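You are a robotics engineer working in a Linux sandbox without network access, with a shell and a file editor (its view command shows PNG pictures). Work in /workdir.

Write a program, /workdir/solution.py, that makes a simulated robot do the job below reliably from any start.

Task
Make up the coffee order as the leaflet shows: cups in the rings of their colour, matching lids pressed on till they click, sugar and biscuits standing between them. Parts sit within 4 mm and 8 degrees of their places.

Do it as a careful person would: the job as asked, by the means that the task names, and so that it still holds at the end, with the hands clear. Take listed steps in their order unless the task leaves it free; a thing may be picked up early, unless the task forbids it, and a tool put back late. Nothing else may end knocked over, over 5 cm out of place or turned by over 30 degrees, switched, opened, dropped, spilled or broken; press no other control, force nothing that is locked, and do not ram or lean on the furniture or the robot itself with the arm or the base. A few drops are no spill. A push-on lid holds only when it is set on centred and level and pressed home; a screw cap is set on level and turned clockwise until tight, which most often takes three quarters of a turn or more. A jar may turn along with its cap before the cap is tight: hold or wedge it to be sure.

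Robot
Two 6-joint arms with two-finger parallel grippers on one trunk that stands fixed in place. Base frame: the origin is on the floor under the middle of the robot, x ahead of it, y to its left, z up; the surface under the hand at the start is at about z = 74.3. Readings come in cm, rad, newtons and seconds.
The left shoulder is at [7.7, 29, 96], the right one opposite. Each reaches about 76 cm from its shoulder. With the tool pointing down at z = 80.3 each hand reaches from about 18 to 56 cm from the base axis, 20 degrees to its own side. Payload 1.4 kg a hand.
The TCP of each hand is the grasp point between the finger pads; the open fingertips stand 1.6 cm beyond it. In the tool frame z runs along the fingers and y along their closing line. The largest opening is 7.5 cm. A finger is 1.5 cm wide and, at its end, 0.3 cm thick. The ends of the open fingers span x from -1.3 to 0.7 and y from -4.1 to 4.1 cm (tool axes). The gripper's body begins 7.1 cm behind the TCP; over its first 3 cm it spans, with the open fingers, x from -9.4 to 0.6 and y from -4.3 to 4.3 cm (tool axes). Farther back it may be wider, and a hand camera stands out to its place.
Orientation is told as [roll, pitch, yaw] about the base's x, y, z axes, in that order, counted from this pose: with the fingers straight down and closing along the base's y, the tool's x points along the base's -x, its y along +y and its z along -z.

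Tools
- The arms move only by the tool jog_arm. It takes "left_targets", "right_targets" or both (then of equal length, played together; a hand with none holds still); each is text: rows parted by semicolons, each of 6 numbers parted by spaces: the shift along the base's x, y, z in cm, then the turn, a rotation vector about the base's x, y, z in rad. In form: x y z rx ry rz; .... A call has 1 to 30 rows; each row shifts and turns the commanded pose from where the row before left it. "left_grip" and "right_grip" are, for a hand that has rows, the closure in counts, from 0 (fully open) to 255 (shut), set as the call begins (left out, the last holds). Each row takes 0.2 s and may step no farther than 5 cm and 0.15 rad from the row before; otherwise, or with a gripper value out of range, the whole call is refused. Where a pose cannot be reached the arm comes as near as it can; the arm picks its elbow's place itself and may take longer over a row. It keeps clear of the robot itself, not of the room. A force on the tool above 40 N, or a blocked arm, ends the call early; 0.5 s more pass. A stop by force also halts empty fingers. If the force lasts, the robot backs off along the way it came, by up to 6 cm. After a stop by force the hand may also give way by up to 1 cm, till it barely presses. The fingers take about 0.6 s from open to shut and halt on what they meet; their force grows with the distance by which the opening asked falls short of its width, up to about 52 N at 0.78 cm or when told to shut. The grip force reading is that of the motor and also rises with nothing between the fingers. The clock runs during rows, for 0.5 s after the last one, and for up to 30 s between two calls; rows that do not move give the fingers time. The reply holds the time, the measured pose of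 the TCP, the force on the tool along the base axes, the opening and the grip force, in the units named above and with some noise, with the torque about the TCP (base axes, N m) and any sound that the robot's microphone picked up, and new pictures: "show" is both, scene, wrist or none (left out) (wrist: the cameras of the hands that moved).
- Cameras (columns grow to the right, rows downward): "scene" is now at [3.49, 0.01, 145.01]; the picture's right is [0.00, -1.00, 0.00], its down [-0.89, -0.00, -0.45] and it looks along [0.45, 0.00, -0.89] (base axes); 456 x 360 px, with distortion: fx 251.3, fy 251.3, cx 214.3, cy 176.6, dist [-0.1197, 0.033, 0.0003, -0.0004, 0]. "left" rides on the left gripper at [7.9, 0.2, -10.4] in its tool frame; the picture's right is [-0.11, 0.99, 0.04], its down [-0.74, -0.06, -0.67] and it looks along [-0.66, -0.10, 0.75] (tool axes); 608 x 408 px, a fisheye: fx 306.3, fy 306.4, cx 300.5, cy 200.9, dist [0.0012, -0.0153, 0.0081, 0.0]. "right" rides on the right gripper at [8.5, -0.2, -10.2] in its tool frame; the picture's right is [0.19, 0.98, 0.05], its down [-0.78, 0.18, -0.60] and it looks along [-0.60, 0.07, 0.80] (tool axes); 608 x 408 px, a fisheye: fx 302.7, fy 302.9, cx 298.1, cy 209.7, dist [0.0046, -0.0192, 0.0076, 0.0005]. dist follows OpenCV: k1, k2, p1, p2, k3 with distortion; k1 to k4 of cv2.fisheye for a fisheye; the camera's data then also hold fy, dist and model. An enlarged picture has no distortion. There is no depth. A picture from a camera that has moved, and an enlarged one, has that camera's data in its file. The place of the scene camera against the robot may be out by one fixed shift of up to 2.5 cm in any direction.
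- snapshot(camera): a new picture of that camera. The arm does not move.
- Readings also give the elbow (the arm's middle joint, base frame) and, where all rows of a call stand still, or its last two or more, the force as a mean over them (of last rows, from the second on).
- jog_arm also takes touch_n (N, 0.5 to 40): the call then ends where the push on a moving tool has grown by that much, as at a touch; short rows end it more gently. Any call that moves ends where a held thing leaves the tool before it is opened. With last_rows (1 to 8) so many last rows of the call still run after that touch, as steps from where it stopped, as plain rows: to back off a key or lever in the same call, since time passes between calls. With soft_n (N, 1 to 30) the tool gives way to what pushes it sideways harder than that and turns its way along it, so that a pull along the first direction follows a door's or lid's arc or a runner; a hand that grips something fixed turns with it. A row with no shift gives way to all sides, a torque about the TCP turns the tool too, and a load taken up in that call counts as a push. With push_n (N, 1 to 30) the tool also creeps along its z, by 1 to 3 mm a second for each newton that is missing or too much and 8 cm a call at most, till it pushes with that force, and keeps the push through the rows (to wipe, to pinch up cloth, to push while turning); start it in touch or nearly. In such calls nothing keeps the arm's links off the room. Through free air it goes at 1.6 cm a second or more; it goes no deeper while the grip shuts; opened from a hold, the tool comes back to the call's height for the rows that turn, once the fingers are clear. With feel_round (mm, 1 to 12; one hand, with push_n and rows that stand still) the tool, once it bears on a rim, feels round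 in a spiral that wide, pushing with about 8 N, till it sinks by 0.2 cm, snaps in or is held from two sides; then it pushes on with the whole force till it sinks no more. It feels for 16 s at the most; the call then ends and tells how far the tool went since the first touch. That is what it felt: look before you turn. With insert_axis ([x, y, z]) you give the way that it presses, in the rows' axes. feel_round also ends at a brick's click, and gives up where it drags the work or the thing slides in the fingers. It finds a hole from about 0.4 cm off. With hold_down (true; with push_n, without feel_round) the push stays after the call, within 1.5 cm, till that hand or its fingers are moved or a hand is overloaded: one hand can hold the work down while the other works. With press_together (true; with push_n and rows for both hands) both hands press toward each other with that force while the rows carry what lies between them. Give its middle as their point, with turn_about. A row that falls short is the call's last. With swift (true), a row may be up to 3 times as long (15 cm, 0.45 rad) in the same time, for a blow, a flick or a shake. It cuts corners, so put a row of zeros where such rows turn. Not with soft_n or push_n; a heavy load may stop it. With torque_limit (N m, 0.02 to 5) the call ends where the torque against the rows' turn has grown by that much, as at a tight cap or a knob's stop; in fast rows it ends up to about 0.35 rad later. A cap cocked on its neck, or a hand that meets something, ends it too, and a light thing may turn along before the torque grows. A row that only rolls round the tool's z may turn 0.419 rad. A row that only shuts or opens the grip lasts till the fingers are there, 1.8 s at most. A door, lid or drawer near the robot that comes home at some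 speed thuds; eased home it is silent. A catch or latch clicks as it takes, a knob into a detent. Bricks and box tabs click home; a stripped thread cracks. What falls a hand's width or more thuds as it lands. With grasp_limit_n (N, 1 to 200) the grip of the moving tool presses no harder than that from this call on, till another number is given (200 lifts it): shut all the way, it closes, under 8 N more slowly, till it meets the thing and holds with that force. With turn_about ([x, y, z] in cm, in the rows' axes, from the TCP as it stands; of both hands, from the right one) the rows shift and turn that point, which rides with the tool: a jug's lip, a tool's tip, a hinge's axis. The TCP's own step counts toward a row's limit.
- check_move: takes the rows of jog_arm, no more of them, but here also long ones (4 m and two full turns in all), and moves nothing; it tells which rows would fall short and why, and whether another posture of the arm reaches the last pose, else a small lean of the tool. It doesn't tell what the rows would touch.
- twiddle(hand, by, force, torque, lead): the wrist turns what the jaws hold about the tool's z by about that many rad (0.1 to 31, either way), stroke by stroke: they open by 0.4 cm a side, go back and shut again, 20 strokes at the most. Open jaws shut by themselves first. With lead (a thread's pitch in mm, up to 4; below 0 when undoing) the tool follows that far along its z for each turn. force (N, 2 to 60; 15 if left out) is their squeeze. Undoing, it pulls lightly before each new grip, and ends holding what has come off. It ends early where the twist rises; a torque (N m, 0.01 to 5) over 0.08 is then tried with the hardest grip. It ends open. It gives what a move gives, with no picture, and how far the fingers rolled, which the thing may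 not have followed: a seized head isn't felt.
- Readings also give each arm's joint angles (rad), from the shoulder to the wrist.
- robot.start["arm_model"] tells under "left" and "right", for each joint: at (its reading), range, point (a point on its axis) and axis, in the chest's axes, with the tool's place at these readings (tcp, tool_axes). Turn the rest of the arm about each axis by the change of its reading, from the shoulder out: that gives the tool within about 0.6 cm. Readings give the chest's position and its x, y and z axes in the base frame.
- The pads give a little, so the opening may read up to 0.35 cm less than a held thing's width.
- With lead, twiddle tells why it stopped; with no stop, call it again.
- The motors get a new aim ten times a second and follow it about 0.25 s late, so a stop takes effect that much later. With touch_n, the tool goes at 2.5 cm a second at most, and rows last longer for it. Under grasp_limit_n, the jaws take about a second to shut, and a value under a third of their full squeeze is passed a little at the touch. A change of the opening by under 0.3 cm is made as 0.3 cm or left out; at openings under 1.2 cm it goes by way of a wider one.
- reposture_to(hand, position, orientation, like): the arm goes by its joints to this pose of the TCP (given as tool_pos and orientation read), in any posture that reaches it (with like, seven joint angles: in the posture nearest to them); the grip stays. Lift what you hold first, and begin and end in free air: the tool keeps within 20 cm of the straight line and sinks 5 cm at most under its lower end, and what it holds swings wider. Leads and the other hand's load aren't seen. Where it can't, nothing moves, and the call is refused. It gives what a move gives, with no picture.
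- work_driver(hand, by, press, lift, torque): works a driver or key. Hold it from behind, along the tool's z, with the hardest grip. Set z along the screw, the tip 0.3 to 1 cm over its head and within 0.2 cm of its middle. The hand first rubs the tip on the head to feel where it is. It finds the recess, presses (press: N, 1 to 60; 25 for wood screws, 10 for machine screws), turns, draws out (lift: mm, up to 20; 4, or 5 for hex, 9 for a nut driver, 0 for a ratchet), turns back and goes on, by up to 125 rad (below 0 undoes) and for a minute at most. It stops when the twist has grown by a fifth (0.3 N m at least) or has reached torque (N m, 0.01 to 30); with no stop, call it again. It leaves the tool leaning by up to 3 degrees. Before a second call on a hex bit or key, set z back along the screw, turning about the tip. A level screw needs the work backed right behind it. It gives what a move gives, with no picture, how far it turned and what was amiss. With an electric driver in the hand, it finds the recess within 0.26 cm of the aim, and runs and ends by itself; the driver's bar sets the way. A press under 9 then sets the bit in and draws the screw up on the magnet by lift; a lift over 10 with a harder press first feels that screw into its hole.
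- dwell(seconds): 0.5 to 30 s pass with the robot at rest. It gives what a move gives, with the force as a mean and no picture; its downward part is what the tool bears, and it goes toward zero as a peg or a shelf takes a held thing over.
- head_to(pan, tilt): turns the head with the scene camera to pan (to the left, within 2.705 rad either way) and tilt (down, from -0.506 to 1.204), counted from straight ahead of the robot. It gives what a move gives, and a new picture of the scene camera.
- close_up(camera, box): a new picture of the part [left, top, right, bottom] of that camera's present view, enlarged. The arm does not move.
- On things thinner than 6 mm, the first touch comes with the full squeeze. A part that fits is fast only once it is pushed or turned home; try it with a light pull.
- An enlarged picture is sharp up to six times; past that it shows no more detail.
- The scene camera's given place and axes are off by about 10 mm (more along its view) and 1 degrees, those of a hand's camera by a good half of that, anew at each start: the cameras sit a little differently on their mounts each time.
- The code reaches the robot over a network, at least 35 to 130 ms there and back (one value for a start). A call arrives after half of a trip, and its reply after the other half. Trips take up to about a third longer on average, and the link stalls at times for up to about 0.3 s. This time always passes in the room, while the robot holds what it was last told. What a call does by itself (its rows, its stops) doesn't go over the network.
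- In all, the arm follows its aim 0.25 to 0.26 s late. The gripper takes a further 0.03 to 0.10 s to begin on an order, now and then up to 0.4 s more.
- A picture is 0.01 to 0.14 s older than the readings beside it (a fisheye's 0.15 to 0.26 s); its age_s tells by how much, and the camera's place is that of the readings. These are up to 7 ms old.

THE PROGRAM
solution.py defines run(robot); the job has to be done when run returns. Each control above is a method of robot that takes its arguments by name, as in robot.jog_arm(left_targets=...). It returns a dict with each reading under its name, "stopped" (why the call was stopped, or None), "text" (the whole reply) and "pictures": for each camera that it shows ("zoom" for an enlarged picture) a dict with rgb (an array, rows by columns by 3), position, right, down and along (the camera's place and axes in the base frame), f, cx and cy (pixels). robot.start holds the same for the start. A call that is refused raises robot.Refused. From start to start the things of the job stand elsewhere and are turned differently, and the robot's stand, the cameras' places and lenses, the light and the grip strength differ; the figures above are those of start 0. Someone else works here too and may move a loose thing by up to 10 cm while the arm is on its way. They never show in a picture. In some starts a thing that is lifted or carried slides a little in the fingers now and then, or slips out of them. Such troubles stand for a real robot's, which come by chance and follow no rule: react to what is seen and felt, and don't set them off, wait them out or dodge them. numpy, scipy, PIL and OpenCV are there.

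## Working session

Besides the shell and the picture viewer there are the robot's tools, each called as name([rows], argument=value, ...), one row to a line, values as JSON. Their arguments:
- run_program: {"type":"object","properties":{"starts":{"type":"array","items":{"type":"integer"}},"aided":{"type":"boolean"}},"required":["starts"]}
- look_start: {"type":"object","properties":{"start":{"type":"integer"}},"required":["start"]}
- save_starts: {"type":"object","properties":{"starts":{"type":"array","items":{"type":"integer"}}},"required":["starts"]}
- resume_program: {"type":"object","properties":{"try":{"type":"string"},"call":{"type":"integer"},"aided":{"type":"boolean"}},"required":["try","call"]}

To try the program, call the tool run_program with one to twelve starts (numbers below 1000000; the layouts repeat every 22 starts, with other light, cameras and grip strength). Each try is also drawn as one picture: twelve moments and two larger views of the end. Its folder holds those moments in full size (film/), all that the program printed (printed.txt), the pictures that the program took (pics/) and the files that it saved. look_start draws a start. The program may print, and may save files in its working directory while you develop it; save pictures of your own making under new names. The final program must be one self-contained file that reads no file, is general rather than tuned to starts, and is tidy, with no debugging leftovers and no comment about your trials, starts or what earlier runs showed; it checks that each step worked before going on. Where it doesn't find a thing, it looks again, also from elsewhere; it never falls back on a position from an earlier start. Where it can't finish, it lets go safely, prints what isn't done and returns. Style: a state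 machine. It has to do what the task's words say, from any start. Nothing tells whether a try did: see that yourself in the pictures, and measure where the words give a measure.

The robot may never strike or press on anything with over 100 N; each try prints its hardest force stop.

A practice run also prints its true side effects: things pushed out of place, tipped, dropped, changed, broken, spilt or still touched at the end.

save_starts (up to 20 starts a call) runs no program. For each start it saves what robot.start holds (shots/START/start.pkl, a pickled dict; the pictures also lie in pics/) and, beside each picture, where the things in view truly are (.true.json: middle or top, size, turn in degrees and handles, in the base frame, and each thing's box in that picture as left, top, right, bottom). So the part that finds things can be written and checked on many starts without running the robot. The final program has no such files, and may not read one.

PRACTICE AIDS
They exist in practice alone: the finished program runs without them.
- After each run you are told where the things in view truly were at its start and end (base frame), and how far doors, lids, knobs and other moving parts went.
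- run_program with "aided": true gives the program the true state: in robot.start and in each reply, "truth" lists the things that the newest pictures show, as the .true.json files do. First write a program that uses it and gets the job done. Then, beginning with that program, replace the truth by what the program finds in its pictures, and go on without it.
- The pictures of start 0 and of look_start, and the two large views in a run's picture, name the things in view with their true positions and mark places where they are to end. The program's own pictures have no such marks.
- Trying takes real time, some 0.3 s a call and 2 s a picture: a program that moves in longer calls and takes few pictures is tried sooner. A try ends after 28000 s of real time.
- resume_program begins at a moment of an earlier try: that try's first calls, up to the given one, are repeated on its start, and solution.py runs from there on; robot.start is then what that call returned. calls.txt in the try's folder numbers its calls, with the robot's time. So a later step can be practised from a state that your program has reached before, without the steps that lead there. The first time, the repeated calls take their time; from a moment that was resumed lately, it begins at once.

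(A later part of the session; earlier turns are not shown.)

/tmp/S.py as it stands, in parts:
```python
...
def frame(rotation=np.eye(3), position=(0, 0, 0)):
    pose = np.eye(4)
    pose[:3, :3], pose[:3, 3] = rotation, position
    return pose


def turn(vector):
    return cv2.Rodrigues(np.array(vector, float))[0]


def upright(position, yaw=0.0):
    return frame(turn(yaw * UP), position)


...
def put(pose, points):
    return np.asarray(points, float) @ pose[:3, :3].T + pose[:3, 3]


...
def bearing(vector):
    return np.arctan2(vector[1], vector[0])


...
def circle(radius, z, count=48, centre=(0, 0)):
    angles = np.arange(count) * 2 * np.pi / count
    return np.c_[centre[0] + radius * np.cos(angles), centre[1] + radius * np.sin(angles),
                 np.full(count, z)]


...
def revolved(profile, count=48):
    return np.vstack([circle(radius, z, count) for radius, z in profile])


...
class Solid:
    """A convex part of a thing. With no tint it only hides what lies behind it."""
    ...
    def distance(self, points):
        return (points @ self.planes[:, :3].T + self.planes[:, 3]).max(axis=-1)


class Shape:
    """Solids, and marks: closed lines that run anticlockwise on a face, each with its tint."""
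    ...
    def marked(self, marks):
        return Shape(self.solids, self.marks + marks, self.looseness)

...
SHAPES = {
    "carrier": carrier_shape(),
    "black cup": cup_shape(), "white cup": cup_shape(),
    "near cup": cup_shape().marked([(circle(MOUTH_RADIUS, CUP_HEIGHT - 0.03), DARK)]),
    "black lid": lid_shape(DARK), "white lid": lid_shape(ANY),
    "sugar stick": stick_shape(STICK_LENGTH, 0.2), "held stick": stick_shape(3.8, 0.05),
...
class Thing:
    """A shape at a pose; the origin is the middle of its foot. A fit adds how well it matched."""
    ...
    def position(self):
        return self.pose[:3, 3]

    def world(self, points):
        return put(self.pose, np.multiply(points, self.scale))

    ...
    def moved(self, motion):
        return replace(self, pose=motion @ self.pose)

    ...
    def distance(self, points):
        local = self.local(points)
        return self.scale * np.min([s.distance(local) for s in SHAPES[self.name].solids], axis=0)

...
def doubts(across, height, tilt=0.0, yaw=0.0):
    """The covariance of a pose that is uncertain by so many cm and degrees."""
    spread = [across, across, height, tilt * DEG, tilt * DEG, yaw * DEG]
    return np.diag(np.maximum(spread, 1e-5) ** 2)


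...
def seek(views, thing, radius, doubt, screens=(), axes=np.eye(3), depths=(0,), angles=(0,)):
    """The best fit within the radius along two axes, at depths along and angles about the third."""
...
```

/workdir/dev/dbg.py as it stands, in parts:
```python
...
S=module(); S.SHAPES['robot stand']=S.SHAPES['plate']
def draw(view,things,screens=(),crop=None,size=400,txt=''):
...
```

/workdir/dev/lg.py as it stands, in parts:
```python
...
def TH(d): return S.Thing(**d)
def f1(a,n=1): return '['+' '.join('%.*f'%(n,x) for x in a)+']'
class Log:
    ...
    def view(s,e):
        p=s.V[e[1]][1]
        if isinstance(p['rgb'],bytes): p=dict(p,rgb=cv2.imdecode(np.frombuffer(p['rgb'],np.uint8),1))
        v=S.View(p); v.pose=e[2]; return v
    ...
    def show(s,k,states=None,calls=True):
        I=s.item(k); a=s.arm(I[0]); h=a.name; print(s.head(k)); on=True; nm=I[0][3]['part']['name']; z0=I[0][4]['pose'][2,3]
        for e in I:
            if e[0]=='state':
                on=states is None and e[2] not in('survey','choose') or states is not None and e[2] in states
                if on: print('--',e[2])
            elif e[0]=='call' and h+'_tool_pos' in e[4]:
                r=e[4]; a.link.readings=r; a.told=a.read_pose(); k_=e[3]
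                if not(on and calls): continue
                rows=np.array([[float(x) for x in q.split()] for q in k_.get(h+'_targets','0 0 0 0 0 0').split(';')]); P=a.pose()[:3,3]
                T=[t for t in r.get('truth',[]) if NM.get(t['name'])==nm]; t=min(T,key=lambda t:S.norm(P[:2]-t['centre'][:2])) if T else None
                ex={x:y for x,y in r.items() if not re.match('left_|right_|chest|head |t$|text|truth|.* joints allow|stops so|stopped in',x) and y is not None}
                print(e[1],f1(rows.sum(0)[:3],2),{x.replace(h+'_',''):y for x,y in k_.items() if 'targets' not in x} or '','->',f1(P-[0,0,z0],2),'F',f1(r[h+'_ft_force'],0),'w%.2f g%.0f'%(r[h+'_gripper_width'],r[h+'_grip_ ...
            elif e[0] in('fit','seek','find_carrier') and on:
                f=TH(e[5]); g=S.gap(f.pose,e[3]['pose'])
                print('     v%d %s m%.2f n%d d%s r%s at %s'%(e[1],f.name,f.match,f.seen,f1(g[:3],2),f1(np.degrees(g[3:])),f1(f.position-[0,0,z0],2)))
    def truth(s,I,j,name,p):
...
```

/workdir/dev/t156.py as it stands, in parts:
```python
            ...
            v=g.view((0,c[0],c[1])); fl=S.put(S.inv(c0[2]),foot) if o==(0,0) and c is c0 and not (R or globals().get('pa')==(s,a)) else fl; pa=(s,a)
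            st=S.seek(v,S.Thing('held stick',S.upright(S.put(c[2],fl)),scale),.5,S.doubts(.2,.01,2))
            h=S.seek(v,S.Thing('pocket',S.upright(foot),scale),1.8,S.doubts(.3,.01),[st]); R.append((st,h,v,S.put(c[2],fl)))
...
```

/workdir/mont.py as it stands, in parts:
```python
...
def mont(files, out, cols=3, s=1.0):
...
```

```bash
cd /workdir && cat parts/5_scene.py && sed -n 1,110p parts/4_plan.py && cat parts/1_base.py
```

```text
# ---------------------------------------------------------------- what is where

CARRIER_BOX = lattice((-15, 15), (-15, 15), (0, 8))
NEARBY = 0.3 * lattice(range(-2, 3), range(-2, 3), (0,))
YAWS = [turn(yaw * DEG * UP) for yaw in range(0, 180, 10)]
# A biscuit whose caddy is jolted may come to rest against a long side of its pocket.
POCKET_LEANS = [turn((lean * DEG, 0, 0)) for lean in (15, -15)]
GOOD_MATCH, FAIR_MATCH = 0.7, 0.45
CADDY_CANDIDATES = 8


def named(items, name):
    return [item for item in items if item.name == name]


class Scene:
    """The carrier with its seats, and the loose things round it."""

    def __init__(self, carrier):
        self.carrier = carrier
        self.table = carrier.position[2]
        self.seats = seats_of_the_order()
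        self.fixtures = [PLATE]
        self.loose = []
        self.strays = []     # loose parts that have fallen, and that a survey wouldn't find
        self.mistaken = []   # parts that weren't there when a hand came for them
        self.overviews = []
        self.outset = None   # the first overviews, and the loose things that were found in them

    def seated(self, carrier):
        return [seat.part.moved(carrier.pose) for seat in self.seats if seat.part]

    def things(self):
        return [self.carrier] + self.seated(self.carrier) + self.loose + self.fixtures

    def missing(self, name):
        empty = sum(not seat.part for seat in named(self.seats, name))
        return (CADDY_CANDIDATES if name == "caddy" else empty) - len(named(self.loose, name))

    def forget(self, part):
        self.loose = [thing for thing in self.loose if thing is not part]
        self.strays = [thing for thing in self.strays if thing is not part]

    def find_leaflet(self, view):
        """Find the leaflet, so that no hand meets it and its drawings aren't taken for parts."""
        behind = upright(self.carrier.position + (22, 0, 0))
        found = best_match(seek(view, Thing("leaflet", behind, scale), 20, doubts(2, 0, 0, 4),
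                                angles=np.arange(-18, 19, 3) * DEG)
                           for scale in np.arange(0.92, 1.1, 0.02))
        if found.match > GOOD_MATCH:
            self.fixtures.append(found)

    def see_carrier(self, camera, doubt, screens=()):
        """The carrier as the camera sees it; it is sought farther off if it has been moved."""
        view = camera.look(self.carrier.position + CARRIER_BOX)
        near = seek(view, self.carrier, 1.5, doubt, [*screens, *self.seated(self.carrier)])
        if near.match > GOOD_MATCH:
            return near
        view = camera.look(self.carrier.position + 1.7 * CARRIER_BOX)
        far = seek(view, self.carrier, 12, doubt, [*screens, *self.seated(self.carrier)],
                   angles=np.arange(-48, 49, 4) * DEG)
        far = fit(view, far, doubt, [*screens, *self.seated(far)], window=0.9)
        return far if far.match > near.match + 0.1 else near

    def move_carrier(self, found):
        if found.match > FAIR_MATCH:
            pose = upright((*found.position[:2], self.table), yaw_of(found.pose))
            self.carrier = replace(self.carrier, pose=pose)

    def look_over(self, head):
        """Find the carrier, and take enlarged pictures of the two halves of the table."""
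        self.move_carrier(self.see_carrier(head, doubts(1, 0, 0, 5)))
        heights = (self.table, self.table + 5)
        self.overviews = [head.look(lattice((18, 72), (-4 * side, 51 * side), heights))
                          for side in (1, -1)]

    def place_at(self, view, pixel):
        """Where the line of sight through the pixel first comes near the table or a thing."""
        line = view.pose[:3, 3] + np.outer(np.arange(40, 130, 0.5), view.ray(pixel))
        room = [line[:, 2] - self.table - 1] + [thing.distance(line) for thing in self.things()]
        return line[np.argmax(np.min(room, axis=0) < 0.7)]

    def changes(self, before, known):
        """Where the overviews differ from those before, apart from the known things: the area
        and the place of each patch, with the picture of the difference."""
        for old, new in zip(before, self.overviews):
            change = new.minus(old)
            mask = (norm(change.rgb, axis=2) > 30).astype(np.uint8)
            for thing in known:
                pixels = new.project(thing.corners()).astype(np.int32)
                cv2.fillConvexPoly(mask, cv2.convexHull(pixels), 0)
            mask = cv2.morphologyEx(mask, cv2.MORPH_OPEN, np.ones((3, 3)))
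            mask = cv2.morphologyEx(mask, cv2.MORPH_CLOSE, np.ones((9, 9)))
            for left, top, width, height, area in cv2.connectedComponentsWithStats(mask)[2][1:]:
                place = self.place_at(new, (left + width / 2, top + height / 2))
                yield area / new.pixels_per_cm(place) ** 2, place, change

    def add_stray(self, found):
        """Take the fit for a fallen part if it is clear and of no known thing; tells if so."""
        apart = min(norm(thing.middle() - found.middle()) for thing in self.things())
        if found.match < (0.75 if found.kind == "stick" else 0.6) or apart < 1.2:
            return False
        self.strays.append(found)
        self.loose.append(found)
        return True

    def shows_seated(self, views, seat):
        """Whether one of the views shows the seat's part in its place."""
        part = seat.part.moved(self.carrier.pose)
        screens = [self.carrier] + [other.part.moved(self.carrier.pose) for other in self.seats
                                    if other.part and other is not seat]
        return any(fit(view, part, doubts(0.15, 0.1, 1), screens).match > 0.3 for view in views)

    def free_spots(self, nearest, farthest):
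        spots = lattice(np.arange(nearest, farthest, 0.5), np.arange(-56, 56, 0.5), (self.table,))
        for thing in self.things():
            reach = norm(thing.corners() - thing.position, axis=1).max() + 2
            near = norm(spots - thing.position, axis=1) < reach
            near[near] = thing.distance(spots[near] + 0.3 * UP) < 1.5
            spots = spots[~near]
        return spots

    def gather(self, views, name, spots, turns, least):
        """Add the clearest things of this name at the spots, as many as are missing."""
        sample, screens, found = Thing(name, np.eye(4), self.carrier.scale), self.things(), []
        for view in views if self.missing(name) else ():
            for score, thing in scan(view, sample, spots, turns, screens, self.missing(name) + 3):
                score *= 0.5 ** sum(other.name == name and norm(other.position - thing.position) < 2
                                    for other in self.mistaken)
                if score > least and (thing.kind not in ("cup", "lid")
                                      or looks_right(view, thing, screens)):
                    found.append((score, thing))
        for _, thing in sorted(found, key=lambda entry: -entry[0]):
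            apart = 3 if thing.kind in SLIM else 5
            if self.missing(name) and all(norm(other.position - thing.position) > apart
                                          for other in self.loose if other.kind == thing.kind):
                self.loose.append(thing)

    def find_caddies(self, views):
        """Find the caddies and what stands in them. A strip of brown floor can look like a caddy,
        so of all that do, those two are kept in which most parts stand."""
        self.gather(views, "caddy", self.free_spots(18, 76), YAWS, 0.15)
        caddies = named(self.loose, "caddy")
        pockets = np.vstack([(x, 0, CADDY_FLOOR) + NEARBY for x in (POCKET_AT, -POCKET_AT)])
        sought = (("biscuit", [np.eye(3)]), ("sugar stick", [np.eye(3)]), ("biscuit", POCKET_LEANS))
        for name, leans in sought if caddies else ():
            self.gather(views, name, np.vstack([caddy.world(pockets) for caddy in caddies]),
                        [caddy.pose[:3, :3] @ lean for caddy in caddies for lean in leans], 0.25)
        stock = Counter()
        for part in self.loose:
            round_it = [caddy for caddy in caddies if caddy.distance(part.position) < 0]
            if round_it and part.kind in SLIM and part not in self.strays:
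                caddy = best_match(round_it)
                part.pose = part.centred(part.middle(), caddy.pose[:3, :3]).pose
                stock[caddy] += 1
        for caddy in sorted(caddies, key=lambda each: -stock[each])[2:]:
            self.forget(caddy)

    def take_stock(self, views, nearest, farthest):
        """Find the caddies with their parts, and the cups and lids that stand so far ahead."""
        self.find_caddies(views)
        for name, least in (("black cup", 0.35), ("black lid", 0.45), ("white cup", 0.35),
                            ("white lid", 0.45)):
            self.gather(views, name, self.free_spots(nearest, farthest), [np.eye(3)], least)


# ---------------------------------------------------------------- planning

@dataclass(frozen=True)
class Handling:
    """How a kind of part is taken and put in; lengths are at scale 1."""
    play: float     # how much wider than the part the fingers open
    squeeze: float  # N
    sway: float     # degrees by which the part may tilt in the grip
    slide: float    # how far it may slide in the grip and still be held
    aim: float      # how nearly it has to be over its seat before it is lowered
    depth: float    # how far it sinks into its seat


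@dataclass(frozen=True)
class Hold:
    """Where the fingers can take a kind of part; lengths are at scale 1."""
    height: float            # of the fingertips over the part's foot
    width: float             # of the part between them
    bite: tuple              # the point of the tool through which the part's axis passes
    leans: range             # of the tool from that axis, in degrees
    turn: tuple = (0, 0, 0)  # of all this about the part's middle


WELL_DEPTH = CARRIER_TOP - CARRIER_FLOOR
HANDLING = {
    "cup": Handling(2.0, 12, 0.5, 2.4, 0.2, WELL_DEPTH),
    "lid": Handling(0.95, 12, 0.5, 1.2, 0.1, 0.45),
    "stick": Handling(1.5, 1, 4, 3.0, 0.05, WELL_DEPTH),
    "biscuit": Handling(1.5, 8, 2, 3.0, 0.1, WELL_DEPTH),
}
DEEP, SHALLOW = (-0.1, 0, 0.4), (0, 0, 1.35)
CROSSWISE, UPTURNED = (0, 0, np.pi / 2), (np.pi, 0, 0)
FROM_THE_END, FROM_ALL_ROUND = range(-30, 55, 6), range(-138, 139, 6)
# A part that stands is taken by the first hold; the others are for one that has fallen.
HOLDS = {
    "cup": [Hold(4.1, 6.03, DEEP, FROM_ALL_ROUND), Hold(4.1, 5.0, DEEP, FROM_THE_END, UPTURNED)],
    "lid": [Hold(LID_SHOULDER + 0.25, 2 * DOME_RADIUS, (0.25, 0, FINGERTIP), FROM_THE_END),
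            Hold(0.55, 2 * LID_RADIUS, (0, 0, 1.0), range(-60, 91, 6), UPTURNED)],
    "stick": [Hold(5.0, 2 * STICK_RADIUS, bite, FROM_ALL_ROUND) for bite in (DEEP, SHALLOW)],
    "biscuit": [Hold(4.1, 2 * BISCUIT_HALF[0], DEEP, FROM_ALL_ROUND, CROSSWISE),
                Hold(4.1, 2 * BISCUIT_HALF[0], SHALLOW, FROM_ALL_ROUND, CROSSWISE),
                Hold(1.5, 2 * BISCUIT_HALF[0], SHALLOW, FROM_ALL_ROUND, CROSSWISE),
                Hold(4.1, 2 * BISCUIT_HALF[1], SHALLOW, FROM_ALL_ROUND)],
}
LEANS = (20, 15, 25, 10, 30, 34, 38, 42, 46, 50, 54, 0, -6, -12, -18, -24, -29)
TRAVEL_HEIGHT = 9.4
HOLE_MOUTH = revolved([(HOLE_RADIUS, WELL_DEPTH), (HOLE_RADIUS, WELL_DEPTH + 1.5)], 12)
HANDOVER = np.array([38.0, 0.0, 22.0])
HAND_POINTS = np.vstack([HAND_CAMERA + 1.2 * lattice((-1, 0, 1), (-1, 0, 1), (-1, 0, 1)),
                         lattice((1, 3, 5, 7), (-1, 1), (-11,)),
                         lattice((-9.4, -4.4, 0.6), (-6.5, -3, 0, 3, 6.5), (-6.5,))])
FINGER_ENDS = lattice(FINGER[0][1:3], (0,), (FINGERTIP,))
PLATE = Thing("plate", np.eye(4))


class Grip:
    """A hold on a part at one lean, with the tool's pose in the part's axes."""

    def __init__(self, part, hold, lean, merit):
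        axes, middle = tool_axes(0, lean * DEG), part.scale * SHAPES[part.name].middle
        tips = np.r_[(axes @ hold.bite)[:2], (FINGER_ENDS @ axes[2]).min()]
        from_middle = hold.height * part.scale * UP - tips - middle
        self.tool = frame(turn(hold.turn), middle) @ frame(axes, from_middle)
        self.merit = merit
        self.width = hold.width * part.scale
        self.opening = min(OPENING, self.width + HANDLING[part.kind].play)
        sides = np.array([1, -1])
        self.points = np.vstack([
            *(lattice(np.linspace(back, front, 4), sides * (self.opening / 2 + thickness), (z,))
              for z, back, front, thickness in FINGER), HAND_POINTS])

    def hand(self, tool):
        """Points of the open hand that need room; the fingertips need less of it below them."""
        return put(tool, self.points) + 0.4 * UP * (self.points[:, 2:] == FINGERTIP)


def grips_on(part):
    """The grips on the part as it is now, the best first."""
    if part.stands():
        choices, span = [(HOLDS[part.kind][0], lean) for lean in LEANS], 25
    else:
        choices, span = [(hold, lean) for hold in HOLDS[part.kind] for lean in hold.leans], 80
    grips = [Grip(part, hold, lean, 2 - abs(lean - LEANS[0]) / span) for hold, lean in choices]
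    return sorted(grips, key=lambda grip: -grip.merit)


@dataclass(eq=False)
class Seat:
    """Where a part belongs, and the part once it is there; both in the carrier's axes."""
    name: str
    at: np.ndarray
    under: "Seat" = None
    part: Thing = None

    @property
    def kind(self):
        return self.name.split()[-1]

    def is_ready(self):
        return not self.part and (not self.under or self.under.part)

    def pose(self, carrier):
        """Where the part's foot has to go. A lid goes where its cup really stands."""
        place = self.at * carrier.scale
        if self.under and self.under.part:
            place = np.r_[self.under.part.world(CUP_HEIGHT * UP)[:2], place[2]]
        return carrier.pose @ frame(position=place)


def seats_of_the_order():
"""Make up the coffee order: cups, lids, sugar sticks and biscuits go into the carrier.

Every thing is found by fitting its outline to the edges in a picture. The arms and the
cameras are first calibrated against the pattern on the carrier; from then on all poses
are 4 x 4 matrices in that calibrated frame. Lengths are in cm and angles in rad.
"""
import copy
import itertools
from collections import Counter
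from dataclasses import dataclass, replace
from enum import Enum, auto

import cv2
import numpy as np
from numpy.linalg import inv, norm
from scipy.optimize import least_squares
from scipy.spatial import ConvexHull
from scipy.spatial.transform import Rotation

DEG = np.pi / 180
UP = np.array([0.0, 0.0, 1.0])
FINGERS_DOWN = np.diag([-1.0, 1.0, -1.0])


# ---------------------------------------------------------------- poses

def frame(rotation=np.eye(3), position=(0, 0, 0)):
    pose = np.eye(4)
    pose[:3, :3], pose[:3, 3] = rotation, position
    return pose


def turn(vector):
    return cv2.Rodrigues(np.array(vector, float))[0]


def upright(position, yaw=0.0):
    return frame(turn(yaw * UP), position)


def nudged(pose, step):
    """The pose shifted by step[:3] and turned about its own origin by step[3:]."""
    return frame(turn(step[3:]) @ pose[:3, :3], pose[:3, 3] + step[:3])


def shifted(pose, shift):
    return frame(pose[:3, :3], pose[:3, 3] + shift)


def gap(goal, pose):
    """The step that takes pose to goal."""
    rotation = Rotation.from_matrix(goal[:3, :3] @ pose[:3, :3].T)
    return np.r_[goal[:3, 3] - pose[:3, 3], rotation.as_rotvec()]


def put(pose, points):
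    return np.asarray(points, float) @ pose[:3, :3].T + pose[:3, 3]


def unit(vectors):
    return vectors / np.maximum(norm(vectors, axis=-1, keepdims=True), 1e-12)


def bearing(vector):
    return np.arctan2(vector[1], vector[0])


def yaw_of(pose):
    return bearing(pose[:, 0])


def tilt_of(pose):
    return np.arccos(np.clip(pose[2, 2], -1, 1))


def wrapped(angle, period=2 * np.pi):
    return (angle + period / 2) % period - period / 2


def tool_axes(heading, lean, roll=0.0):
    """The fingers point down, leaning toward the heading, and close across it."""
    return turn([0, 0, heading]) @ turn([0, -lean, 0]) @ turn([roll, 0, 0]) @ FINGERS_DOWN


def lattice(xs, ys, zs):
    return np.array(list(itertools.product(xs, ys, zs)), float)


# ---------------------------------------------------------------- pictures

class View:
    """A picture with its lens and the pose of its camera."""

    def __init__(self, picture):
        self.rgb = cv2.GaussianBlur(np.asarray(picture["rgb"], np.float32), (0, 0), 0.7)
        self.size = np.array(self.rgb.shape[1::-1])
        axes = np.array([picture["right"], picture["down"], picture["along"]]).T
        self.told = self.pose = frame(Rotation.from_matrix(axes).as_matrix(), picture["position"])
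        self.focal = np.array([picture["f"], picture.get("fy", picture["f"])])
        self.centre = np.array([picture["cx"], picture["cy"]])
        self.fisheye = picture.get("model") == "fisheye"
        self.dist = picture.get("dist", np.zeros(4))
        self.gradients = {}

    def shifted(self, shift):
        view = copy.copy(self)
        view.pose = shifted(self.pose, shift)
        return view

    def minus(self, other):
        view = copy.copy(self)
        view.rgb, view.gradients = self.rgb - other.rgb, {}
        return view

    def ray(self, pixel):
        """The direction in which a pixel of an enlarged picture looks."""
        return self.pose[:3, :3] @ unit(np.r_[(pixel - self.centre) / self.focal, 1])

    def project(self, points):
        local = (np.asarray(points, float) - self.pose[:3, 3]) @ self.pose[:3, :3]
        k = self.dist
        if self.fisheye:
            radius = norm(local[..., :2], axis=-1, keepdims=True) + 1e-9
            angle = np.arctan2(radius, local[..., 2:])
            flat = local[..., :2] / radius * angle * np.polyval([*k[3::-1], 1], angle ** 2)
        else:
            flat = local[..., :2] / np.maximum(local[..., 2:], 0.1)
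            if k[0]:
                flat = flat * np.polyval([k[1], k[0], 1], (flat ** 2).sum(axis=-1, keepdims=True))
        return flat * self.focal + self.centre

    def shows(self, pixels, border=3):
        return np.all((pixels > border) & (pixels < self.size - 1 - border), axis=-1)

    def pixels_per_cm(self, point):
        return self.focal[0] / norm(point - self.pose[:3, 3], axis=-1)

    def sample(self, pixels, image=None):
        """Values of the picture, or of an image like it, at a 2-D array of pixels."""
        image = self.rgb if image is None else image
        return cv2.remap(image, pixels.astype(np.float32), None, cv2.INTER_LINEAR,
                         borderMode=cv2.BORDER_REPLICATE)

    def gradient(self, blur):
        """Colour steps across columns and across rows, spread over so many pixels."""
        blur = max(1, round(blur))
        if blur not in self.gradients:
            soft = cv2.GaussianBlur(self.rgb, (0, 0), blur)
            self.gradients[blur] = [np.gradient(soft, axis=axis) * 2.5 * blur for axis in (1, 0)]
        return self.gradients[blur]

    def box_round(self, points):
        pixels = self.project(points)
        low = np.clip(pixels.min(axis=0), 0, self.size - 40)
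        high = np.clip(pixels.max(axis=0), low + 40, self.size)
        return [float(value) for value in (*low, *high)]
```

```bash
cd /workdir/dev && export OMP_NUM_THREADS=1 && python3 t156.py; cat dbg.py; cat pl.py pm.py t153.py
```

```text
541 l (-0.3, 0) foot [-0.07 -0.03 1.28] hole [3.23 2.50] m0.43 0.45 w1.23 [(75.2, 0), (75.2, 0)]
541 l (-0.5, -0.5) foot [-0.20 -0.01 1.25] hole [0.11 0.06] m0.83 0.72 w1.23 [(75.2, 0), (75.2, 0)]
541 r (0, 0) foot [-0.59 -0.04 0.88] hole [0.31 -0.13] m0.94 1.00 w0.84 [(75.2, 0), (75.6, 3)]
541 r (0, 0) foot [0.03 0.01 1.59] hole [0.00 0.02] m1.00 1.00 w0.84 [(75.2, 0), (75.2, 0)]
554 r (0, 0) foot [-0.03 -0.06 1.35] hole [-0.00 -0.03] m0.82 0.78 w0.77 [(75.7, 0), (75.7, 0)]
554 r (0, 0) foot [-0.06 -0.10 1.31] hole [0.04 -0.06] m0.89 1.00 w0.77 [(75.7, 0), (75.7, 0)]
554 r (0, -0.3) foot [-0.15 -0.05 1.35] hole [0.26 -0.06] m1.00 1.00 w0.77 [(75.7, 0), (75.7, 0)]
321 l (0, 0) foot [-0.18 0.00 1.28] hole [0.09 -0.12] m0.92 1.00 w1.17 [(75.2, 0), (75.2, 0)]
321 l (0.5, 0.5) foot [-0.18 0.06 1.25] hole [0.13 0.02] m0.77 1.00 w1.17 [(75.2, 0), (75.2, 0)]
321 r (0, 0) foot [-0.45 0.05 0.92] hole [0.17 0.05] m1.00 1.00 w0.88 [(75.2, 0), (75.6, 4)]
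321 r (0, 0) foot [-0.15 0.03 1.29] hole [1.34 0.36] m1.00 0.00 w0.88 [(75.3, 0), (76.1, 8)]
321 r (-0.5, -0.5) foot [-0.27 -0.00 1.15] hole [2.84 0.73] m0.53 0.00 w0.88 [(75.2, 0), (75.2, 0)]
import sys,glob,types,pickle,cv2,numpy as np
sys.path[:0]=['/workdir']
from mont import mont
np.set_printoptions(precision=2,suppress=True,linewidth=200)
def source(): return ''.join(open(f).read() for f in sorted(glob.glob('/workdir/parts/*.py')))
def module():
    m=types.ModuleType('S'); sys.modules['S']=m; open('/tmp/S.py','w').write(source()); exec(compile(source(),'/tmp/S.py','exec'),m.__dict__); return m
S=module(); S.SHAPES['robot stand']=S.SHAPES['plate']
def draw(view,things,screens=(),crop=None,size=400,txt=''):
    I=np.clip(view.rgb,0,255).astype(np.uint8)[...,::-1]; A=[S.outline(view,t,screens)[1] for t in things]
    lo=np.zeros(2); w,h=view.size
    if crop and len(np.vstack(A)):
        B=np.vstack([view.project(t.corners()) for t in things]); w=h=(B.max(0)-B.min(0)).max()*crop; lo=(B.min(0)+B.max(0))/2-w/2
    k=size/w; I=cv2.warpAffine(I,np.array([[k,0,-k*lo[0]],[0,k,-k*lo[1]]]),(size,int(h*k)),flags=cv2.INTER_CUBIC)
    for px,col in zip(A,[(0,255,0),(255,0,255),(255,255,0),(0,0,255)]*9):
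        for u in (px-lo)*k: cv2.circle(I,(int(u[0]*8),int(u[1]*8)),9,col,-1,cv2.LINE_AA,3)
    cv2.putText(I,txt,(3,14),0,.45,(0,255,255),1,cv2.LINE_AA)
    return I
def tool(r,h):
    a,b,c=r[h+'_orientation']; return S.frame(S.tool_axes(c,-b,a),r[h+'_tool_pos'])
def tune(name,make,x0,cases,doubt,steps,rounds=4,win=.2):
    """coordinate search of shape parameters; cases: [view,thing,screens]"""
    def cost(x,keep=False):
        make(x); c=0
        for k in cases:
            v,t,sc=k
            f=S.fit(v,t,doubt,sc,window=win)
            if keep: k.append(f) if False else None; res.append(f)
            P,px,n,ti=S.outline(v,f,sc); o,real=S.nearest_edges(v,px,n,ti,.15*v.pixels_per_cm(f.position)); o=o/v.pixels_per_cm(f.position)
            c+=np.mean(np.log1p((np.where(real,o,.15)/.015)**2))
        return c/len(cases)
    x=np.array(x0,float); st=np.array(steps,float)*np.ones(len(x)); best=cost(x)
    for r in range(rounds):
        for i in range(len(x)):
            for sg in (1,-1):
                moved=False
                while True:
                    y=x.copy(); y[i]+=sg*st[i]; c=cost(y)
                    if c<best-1e-4: best,x,moved=c,y,True
                    else: break
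                if moved: break
        print(r,'%.3f'%best,np.round(x,3).tolist()); st*=.6
    res=[]; cost(x,True); return x,res
# pl.py DIR FROM TO: runs of pictures by camera place
import json,glob,sys,numpy as np
d,a,b=sys.argv[1],int(sys.argv[2]),int(sys.argv[3]); seen=[]
for f in sorted(glob.glob('/workdir/runs/%s/pics/*.json'%d),key=lambda f:int(f.split('/')[-1].split('_')[0])):
    n=int(f.split('/')[-1].split('_')[0]); p=np.array(json.load(open(f))['position'])
    if a<=n<=b and not any(np.linalg.norm(p-q)<3 for q in seen[-2:]): print(('\nH%d'%n) if p[2]>130 else '%d(%d,%d,%d)'%(n,*p),end=' ')
    seen.append(p)
# pm.py DIR COLS N...: montage of a try's pictures
import cv2,sys,glob,numpy as np
sys.path[:0]=['/workdir']
from mont import mont
ims=[]; W=1200//int(sys.argv[2])
for n in sys.argv[3:]:
    f=glob.glob('/workdir/runs/%s/pics/%03d_*.png'%(sys.argv[1],int(n)))
    if not f: print('no',n); continue
    I=cv2.imread(f[0]); k=W/max(I.shape[:2]); I=cv2.resize(I,None,fx=k,fy=k,interpolation=cv2.INTER_AREA); cv2.putText(I,n,(3,14),0,.5,(0,255,255),1); ims.append(I)
mont(ims,'/workdir/v/a.png',int(sys.argv[2]))
# stick pull-outs: sideways drift of the foot, and how far the caddy moved
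from lg import *
from multiprocessing import Pool
def one(d):
    r,s=re.match(r'.*/(\d+)_start(\d+)/',d).groups(); g=Log(r+':'+s); out=[]
    for k in range(len(g.items)-1):
        I=g.item(k); p=TH(I[0][3]['part'])
        if p.kind!='stick': continue
        cad=[TH(t) for t in I[0][6] if t['name']=='caddy' and TH(t).distance(p.position)<0]
        ch=[e for e in I if e[0]=='state' and e[2]=='choose']
        if not cad or not ch: continue
        after=min([TH(t) for t in ch[0][6] if t['name']=='caddy'],key=lambda t:S.norm(t.position-cad[0].position))
        a=g.arm(I[0]); st=None; P=[]; last=None; 
        for e in I:
            if e[0]=='state': st=e[2]
            if e[0]=='seek' and st=='approach': last=TH(e[5])
            if e[0]=='call' and st=='grasp' and a.name+'_tool_pos' in e[4]:
                a.link.readings=e[4]; a.told=a.read_pose(); P.append((a.pose(),'grasp_limit_n' in e[3],a.width()))
        j=[i for i,x in enumerate(P) if x[1]]
        if not j or len(P)<j[-1]+3: continue
        j=j[0]; foot=S.put(S.inv(P[j][0]),last.position); f=[S.put(x[0],foot) for x in P[j-1:j+3]]
        hd=S.turn(-(S.bearing(P[j][0][:3,1])-np.pi/2)*S.UP)
        out.append((r+':'+s,k,a.name[0],S.norm(after.position-cad[0].position),abs(S.wrapped(S.yaw_of(after.pose)-S.yaw_of(cad[0].pose),np.pi))/S.DEG,foot[1],hd@(f[2]-f[1]),hd@(f[3]-f[1]),np.degrees(P[j][0][2,1]),p.scale,P[j][2],hd@S.gap(P[j+1][0],P[j][0])[3:]/S.DEG))
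    return out
if __name__=='__main__':
    D=[d for d in sorted(glob.glob('/workdir/runs/0*/log.pkl')) if int(d.split('/')[3][:3]) in map(int,sys.argv[1:])]
    with Pool(2) as P: O=sum(P.map(one,D),[])
    O.sort(key=lambda o:-o[3]); print(len(O),'caddy shift q',np.quantile([o[3] for o in O],[.25,.5,.75,.9]))
    for o in O[:14]+O[-4:]: print(o[0],o[1],o[2],'moved %.2f %.1fdeg offy %.2f'%o[3:6],f1(o[6],2),f1(o[7],2),'roll %.1f sc %.2f w %.2f'%o[8:11],f1(o[11]))
    A=np.array([o[6] for o in O]); print(A.mean(0),A.std(0), 'offy sd',np.std([o[5] for o in O]))
```

```bash
cd /workdir/dev && export OMP_NUM_THREADS=1 && cat > t157.py <<'E'
from lg import *
S.SHAPES['hole']=S.Shape([S.Solid(S.revolved([(.83,0),(.83,2.6)]))],[(S.circle(.83,2.6),S.DARK)]); ims=[]
for s in (541,554,321):
    g=Log('45:%d'%s); C=TH([e for e in g.L if e[0]=='state' and e[4]][-1][4]); scale=C.scale; z0=C.position[2]; pa=None
    for e in g.L:
        if e[0]!='pull': continue
        _,n,a,o,foot,c0,c1=e; R=[]
        for c in (c0,c1):
            v=g.view((0,c[0],c[1]))
            if pa!=a: fl=S.put(S.inv(c0[2]),foot); fl[1]=0; pa=a
            st=S.Thing('held stick',S.upright(S.put(c[2],fl)),scale)
            h=S.seek(v,S.Thing('hole',S.upright((*st.position[:2],z0)),scale),.12,S.doubts(.1,.3,3),[st],depths=np.arange(-.3,2,.12)); R.append((st,h,v))
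        T=[min([t for t in c[4] if 'caddy' in t['name']],key=lambda t:S.norm(foot-t['centre']),default=None) for c in (c0,c1)]
        print(s,a[0],o,'rise %.2f'%(R[1][0].position[2]-foot[2]),' '.join('lift %.2f m%.2f n%d'%(r[1].position[2]-z0,r[1].match,r[1].seen) for r in R),[t and t.get('tilt') for t in T])
        ims+=[draw(r[2],[r[1]],[r[0]],crop=2.5,size=200,txt='%d%s%s'%(s,a[0],o)) for r in R if abs(r[1].position[2]-z0)>.35]
if ims: mont(ims[:12],'/workdir/v/a.png',6)
E
python3 t157.py
```

```text
541 l (0, 0) rise 1.45 lift 0.03 m1.00 n30 lift 0.27 m1.00 n27 [0, 0]
541 l (0, 0) rise 1.83 lift 0.01 m1.00 n31 lift 0.13 m1.00 n31 [0, 0]
541 l (0.3, 0) rise 1.30 lift 1.52 m0.26 n7 lift -0.10 m0.97 n28 [0, 0]
541 l (0, 0.3) rise 1.64 lift 0.11 m1.00 n30 lift 0.27 m1.00 n30 [0, 0]
541 l (-0.3, 0) rise 1.43 lift 0.32 m0.85 n22 lift 0.36 m0.95 n20 [0, 0]
541 l (0, -0.3) rise 1.20 lift 0.15 m1.00 n26 lift 0.31 m0.96 n27 [0, 0]
541 l (0.5, 0.5) rise 1.22 lift 2.13 m0.43 n10 lift 1.74 m0.44 n12 [0, 0]
541 l (-0.5, -0.5) rise 1.37 lift 1.99 m0.54 n7 lift 0.06 m0.37 n11 [0, 0]
541 r (0, 0) rise 0.88 lift 0.06 m0.79 n23 lift 0.80 m1.00 n29 [0, 3]
541 r (0, 0) rise 2.16 lift 1.95 m0.27 n8 lift -0.03 m1.00 n33 [0, 0]
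541 r (0.3, 0) rise 1.05 lift -0.15 m1.00 n28 lift -0.13 m1.00 n21 [0, 0]
541 r (0, 0.3) rise 1.51 lift 0.14 m0.89 n24 lift 1.42 m0.23 n7 [0, 0]
541 r (-0.3, 0) rise 1.48 lift 0.16 m1.00 n20 lift -0.26 m0.16 n4 [0, 0]
541 r (0, -0.3) rise 1.30 lift 0.07 m1.00 n30 lift -0.06 m1.00 n30 [0, 0]
541 r (0.5, 0.5) rise 1.04 lift 1.64 m0.22 n6 lift 1.00 m0.50 n9 [0, 0]
541 r (-0.5, -0.5) rise 1.34 lift 0.26 m0.94 n17 lift 0.46 m1.00 n15 [0, 0]
554 l (0, 0) rise 1.31 lift 0.05 m1.00 n31 lift 0.06 m0.97 n29 [0, 0]
554 l (0, 0) rise 1.93 lift -0.06 m1.00 n31 lift 0.06 m1.00 n30 [0, 0]
554 l (0.3, 0) rise 1.21 lift 0.66 m0.30 n8 lift -0.07 m1.00 n31 [0, 0]
554 l (0, 0.3) rise 1.41 lift 0.07 m1.00 n28 lift 0.25 m0.86 n25 [0, 0]
554 l (-0.3, 0) rise 1.42 lift 0.12 m0.83 n25 lift 0.45 m0.86 n25 [0, 0]
554 l (0, -0.3) rise 1.27 lift -0.02 m1.00 n28 lift 0.33 m0.89 n24 [0, 0]
554 l (0.5, 0.5) rise 1.36 lift 1.30 m0.29 n6 lift 1.36 m0.33 n6 [0, 0]
554 l (-0.5, -0.5) rise 1.34 lift 0.13 m0.48 n14 lift -0.18 m0.37 n11 [0, 0]
554 r (0, 0) rise 1.35 lift 0.07 m0.83 n25 lift 0.09 m0.97 n29 [0, 0]
554 r (0, 0) rise 1.76 lift -0.07 m0.97 n28 lift 0.09 m1.00 n31 [0, 0]
554 r (0.3, 0) rise 1.35 lift 0.65 m0.11 n3 lift -0.12 m0.97 n30 [0, 0]
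554 r (0, 0.3) rise 1.58 lift 0.01 m0.85 n23 lift -0.10 m0.86 n24 [0, 0]
554 r (-0.3, 0) rise 1.42 lift -0.03 m1.00 n16 lift 0.09 m1.00 n17 [0, 0]
554 r (0, -0.3) rise 1.23 lift -0.26 m0.90 n26 lift 0.14 m1.00 n30 [0, 0]
554 r (0.5, 0.5) rise 1.24 lift 0.56 m0.17 n5 lift 0.34 m0.00 n0 [0, 0]
554 r (-0.5, -0.5) rise 1.50 lift 0.35 m0.96 n25 lift -0.32 m0.63 n19 [0, 0]
321 l (0, 0) rise 1.64 lift 0.04 m1.00 n29 lift 0.22 m1.00 n29 [0, 0]
321 l (0, 0) rise 1.81 lift -0.18 m1.00 n29 lift 0.10 m1.00 n28 [0, 0]
321 l (0.3, 0) rise 1.41 lift -0.19 m0.97 n28 lift -0.14 m1.00 n29 [0, 0]
321 l (0, 0.3) rise 1.45 lift -0.02 m1.00 n31 lift 0.15 m1.00 n31 [0, 0]
321 l (-0.3, 0) rise 1.51 lift 0.17 m1.00 n28 lift 0.29 m0.84 n26 [0, 0]
321 l (0, -0.3) rise 1.24 lift 0.84 m0.42 n8 lift 0.28 m1.00 n27 [0, 0]
321 l (0.5, 0.5) rise 1.32 lift 1.68 m0.17 n3 lift -0.22 m0.97 n29 [0, 0]
321 l (-0.5, -0.5) rise 1.34 lift -0.27 m0.26 n8 lift -0.40 m0.43 n13 [0, 0]
321 r (0, 0) rise 0.92 lift 0.06 m0.84 n26 lift 0.69 m1.00 n30 [0, 4]
321 r (0, 0) rise 1.69 lift -0.00 m1.00 n31 lift 1.28 m0.70 n21 [0, 8]
321 r (0.3, 0) rise 1.28 lift -0.24 m1.00 n23 lift -0.09 m0.86 n19 [0, 0]
321 r (0, 0.3) rise 1.40 lift -0.30 m0.61 n17 lift -0.25 m0.45 n13 [0, 0]
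321 r (-0.3, 0) rise 1.41 lift 0.18 m1.00 n18 lift 0.45 m0.95 n19 [0, 0]
321 r (0, -0.3) rise 1.03 lift -0.06 m1.00 n30 lift 0.07 m1.00 n18 [0, 0]
321 r (0.5, 0.5) rise 1.08 lift 0.57 m0.48 n10 lift 1.58 m0.23 n7 [0, 0]
321 r (-0.5, -0.5) rise 1.30 lift 0.17 m1.00 n14 lift 0.75 m0.65 n11 [0, 0]
```

```bash
cd /workdir/dev && export OMP_NUM_THREADS=1 && cat > t158.py <<'E'
from lg import *
S.SHAPES['near caddy']=S.SHAPES['caddy'].marked([(S.circle(.83,2.6,48,(3,0)),S.DARK)]); ims=[]
for s in (541,554,321):
    g=Log('45:%d'%s); E=[e for e in g.L if e[0]=='state' and e[4]][-1]; C=TH(E[4]); scale=C.scale; z0=C.position[2]; pa=None; loose=[TH(t) for t in E[6]]
    for e in g.L:
        if e[0]!='pull': continue
        _,n,a,o,foot,c0,c1=e; R=[]
        cad=[t for t in loose if t.name=='caddy' and t.distance(foot)<0][0]
        cad=S.Thing('near caddy',S.upright(cad.position,S.bearing(foot-cad.position)),scale)
        for c in (c0,c1):
            v=g.view((0,c[0],c[1]))
            if pa!=a: fl=S.put(S.inv(c0[2]),foot); fl[1]=0; pa=a
            st=S.Thing('held stick',S.upright(S.put(c[2],fl)),scale)
            sc=[st]+[t for t in loose if t.kind in('biscuit','cup','lid')]
            k=cad.moved(S.frame(position=(st.position-cad.world((3,0,0)))*(1,1,0)))
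            h=S.seek(v,k,1.8,S.doubts(.3,0,0,5),sc); R.append((st,h,v,sc))
        T=[min([t for t in c[4] if 'caddy' in t['name']],key=lambda t:S.norm(foot-t['centre']),default=None) for c in (c0,c1)]
        hd=S.turn(-(S.bearing(c0[2][:3,1])-np.pi/2)*S.UP)
        print(s,a[0],o,'rise %.2f'%(R[1][0].position[2]-foot[2]),' '.join('%s m%.2f n%d'%(f1((hd@(r[1].world((3,0,0))-r[0].position))[:2],2),r[1].match,r[1].seen) for r in R),[t and t.get('tilt') for t in T])
        if o==(0,0): ims+=[draw(r[2],[r[1]],r[3],size=200,txt='%d%s%s'%(s,a[0],o)) for r in R[1:]]
if ims: mont(ims[:12],'/workdir/v/a.png',6)
E
python3 t158.py
```

```text
541 l (0, 0) rise 1.45 [-0.10 -0.29] m0.73 n46 [0.13 -0.31] m0.75 n44 [0, 0]
541 l (0, 0) rise 1.83 [-0.25 -0.02] m0.76 n52 [-0.06 -0.02] m0.77 n54 [0, 0]
541 l (0.3, 0) rise 1.30 [-0.60 -0.17] m0.78 n58 [-0.30 -0.23] m0.78 n54 [0, 0]
541 l (0, 0.3) rise 1.64 [-0.15 0.11] m0.76 n50 [0.06 0.09] m0.73 n47 [0, 0]
541 l (-0.3, 0) rise 1.43 [0.21 -0.42] m0.66 n37 [0.37 -0.36] m0.85 n47 [0, 0]
541 l (0, -0.3) rise 1.20 [-0.02 -0.55] m0.65 n40 [0.03 -0.52] m0.73 n47 [0, 0]
541 l (0.5, 0.5) rise 1.22 [-0.73 0.37] m0.76 n56 [-0.56 0.30] m0.77 n56 [0, 0]
541 l (-0.5, -0.5) rise 1.37 [0.42 -0.62] m0.69 n41 [0.70 -0.72] m0.69 n41 [0, 0]
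541 r (0, 0) rise 0.88 [-0.05 0.07] m0.58 n35 [0.93 -0.20] m0.57 n30 [0, 3]
541 r (0, 0) rise 2.16 [-0.31 -0.38] m0.73 n45 [-0.34 -0.38] m0.75 n51 [0, 0]
541 r (0.3, 0) rise 1.05 [-0.42 -0.27] m0.73 n45 [-0.08 -0.24] m0.72 n44 [0, 0]
541 r (0, 0.3) rise 1.51 [-0.04 -0.24] m0.70 n39 [0.09 -0.23] m0.67 n35 [0, 0]
541 r (-0.3, 0) rise 1.48 [0.30 -0.11] m0.72 n31 [0.45 -0.19] m0.70 n31 [0, 0]
541 r (0, -0.3) rise 1.30 [-0.10 0.26] m0.64 n36 [-0.09 0.00] m0.72 n46 [0, 0]
541 r (0.5, 0.5) rise 1.04 [-0.44 -0.63] m0.70 n46 [-0.33 -0.40] m0.63 n41 [0, 0]
541 r (-0.5, -0.5) rise 1.34 [0.47 0.50] m0.60 n29 [0.70 0.43] m0.65 n30 [0, 0]
554 l (0, 0) rise 1.31 [-0.14 -0.04] m0.81 n59 [0.04 -0.03] m0.79 n57 [0, 0]
554 l (0, 0) rise 1.93 [-0.32 -0.01] m0.81 n60 [-0.13 -0.01] m0.81 n60 [0, 0]
554 l (0.3, 0) rise 1.21 [-0.68 0.02] m0.81 n62 [-0.32 0.04] m0.80 n60 [0, 0]
554 l (0, 0.3) rise 1.41 [-0.11 0.18] m0.80 n55 [0.15 -0.08] m0.76 n45 [0, 0]
554 l (-0.3, 0) rise 1.42 [0.15 -0.22] m0.77 n44 [0.38 -0.06] m0.77 n41 [0, 0]
554 l (0, -0.3) rise 1.27 [-0.24 -0.26] m0.80 n57 [0.24 -0.41] m0.77 n48 [0, 0]
554 l (0.5, 0.5) rise 1.36 [-0.74 0.44] m0.79 n63 [-0.51 0.39] m0.79 n60 [0, 0]
554 l (-0.5, -0.5) rise 1.34 [0.55 -0.59] m0.73 n44 [0.74 -0.55] m0.76 n45 [0, 0]
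554 r (0, 0) rise 1.35 [-0.14 -0.18] m0.65 n40 [-0.12 -0.13] m0.69 n43 [0, 0]
554 r (0, 0) rise 1.76 [-0.23 -0.14] m0.73 n47 [-0.15 -0.09] m0.73 n46 [0, 0]
554 r (0.3, 0) rise 1.35 [-0.55 -0.14] m0.75 n49 [-0.44 -0.07] m0.74 n49 [0, 0]
554 r (0, 0.3) rise 1.58 [-0.15 -0.31] m0.65 n39 [-0.29 -0.32] m0.68 n43 [0, 0]
554 r (-0.3, 0) rise 1.42 [0.03 0.04] m0.68 n42 [0.17 -0.00] m0.66 n33 [0, 0]
554 r (0, -0.3) rise 1.23 [-0.50 0.07] m0.71 n44 [-0.09 0.07] m0.72 n44 [0, 0]
554 r (0.5, 0.5) rise 1.24 [-0.88 -0.39] m0.74 n50 [-0.63 -0.42] m0.69 n46 [0, 0]
554 r (-0.5, -0.5) rise 1.50 [0.18 0.39] m0.71 n34 [0.51 0.41] m0.71 n30 [0, 0]
321 l (0, 0) rise 1.64 [-0.11 -0.33] m0.60 n32 [0.12 -0.30] m0.65 n32 [0, 0]
321 l (0, 0) rise 1.81 [-0.40 -0.17] m0.72 n43 [-0.15 -0.49] m0.58 n33 [0, 0]
321 l (0.3, 0) rise 1.41 [-0.49 -0.28] m0.70 n43 [-0.42 -0.29] m0.72 n43 [0, 0]
321 l (0, 0.3) rise 1.45 [-0.20 -0.05] m0.72 n42 [0.00 -0.24] m0.73 n37 [0, 0]
321 l (-0.3, 0) rise 1.51 [0.05 -0.35] m0.65 n32 [0.23 -0.25] m0.73 n32 [0, 0]
321 l (0, -0.3) rise 1.24 [-0.51 -0.34] m0.71 n44 [0.05 -0.55] m0.63 n34 [0, 0]
321 l (0.5, 0.5) rise 1.32 [-0.77 0.21] m0.70 n44 [-0.45 0.17] m0.70 n42 [0, 0]
321 l (-0.5, -0.5) rise 1.34 [0.50 -0.88] m0.54 n29 [0.52 -0.92] m0.57 n31 [0, 0]
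321 r (0, 0) rise 0.92 [0.05 0.18] m0.63 n44 [0.37 0.03] m0.65 n42 [0, 4]
321 r (0, 0) rise 1.69 [-0.21 -0.11] m0.80 n66 [0.94 0.08] m0.37 n23 [0, 8]
321 r (0.3, 0) rise 1.28 [-0.17 -0.08] m0.52 n44 [0.02 -0.08] m0.68 n57 [0, 0]
321 r (0, 0.3) rise 1.40 [0.25 -0.21] m0.54 n37 [0.41 -0.27] m0.64 n43 [0, 0]
321 r (-0.3, 0) rise 1.41 [0.42 0.06] m0.58 n38 [0.65 -0.01] m0.90 n56 [0, 0]
321 r (0, -0.3) rise 1.03 [-0.09 0.25] m0.55 n42 [0.28 0.02] m0.77 n51 [0, 0]
321 r (0.5, 0.5) rise 1.08 [-0.38 -0.50] m0.58 n48 [-0.16 -0.59] m0.65 n53 [0, 0]
321 r (-0.5, -0.5) rise 1.30 [0.59 0.29] m0.58 n38 [0.87 0.30] m0.70 n45 [0, 0]
```

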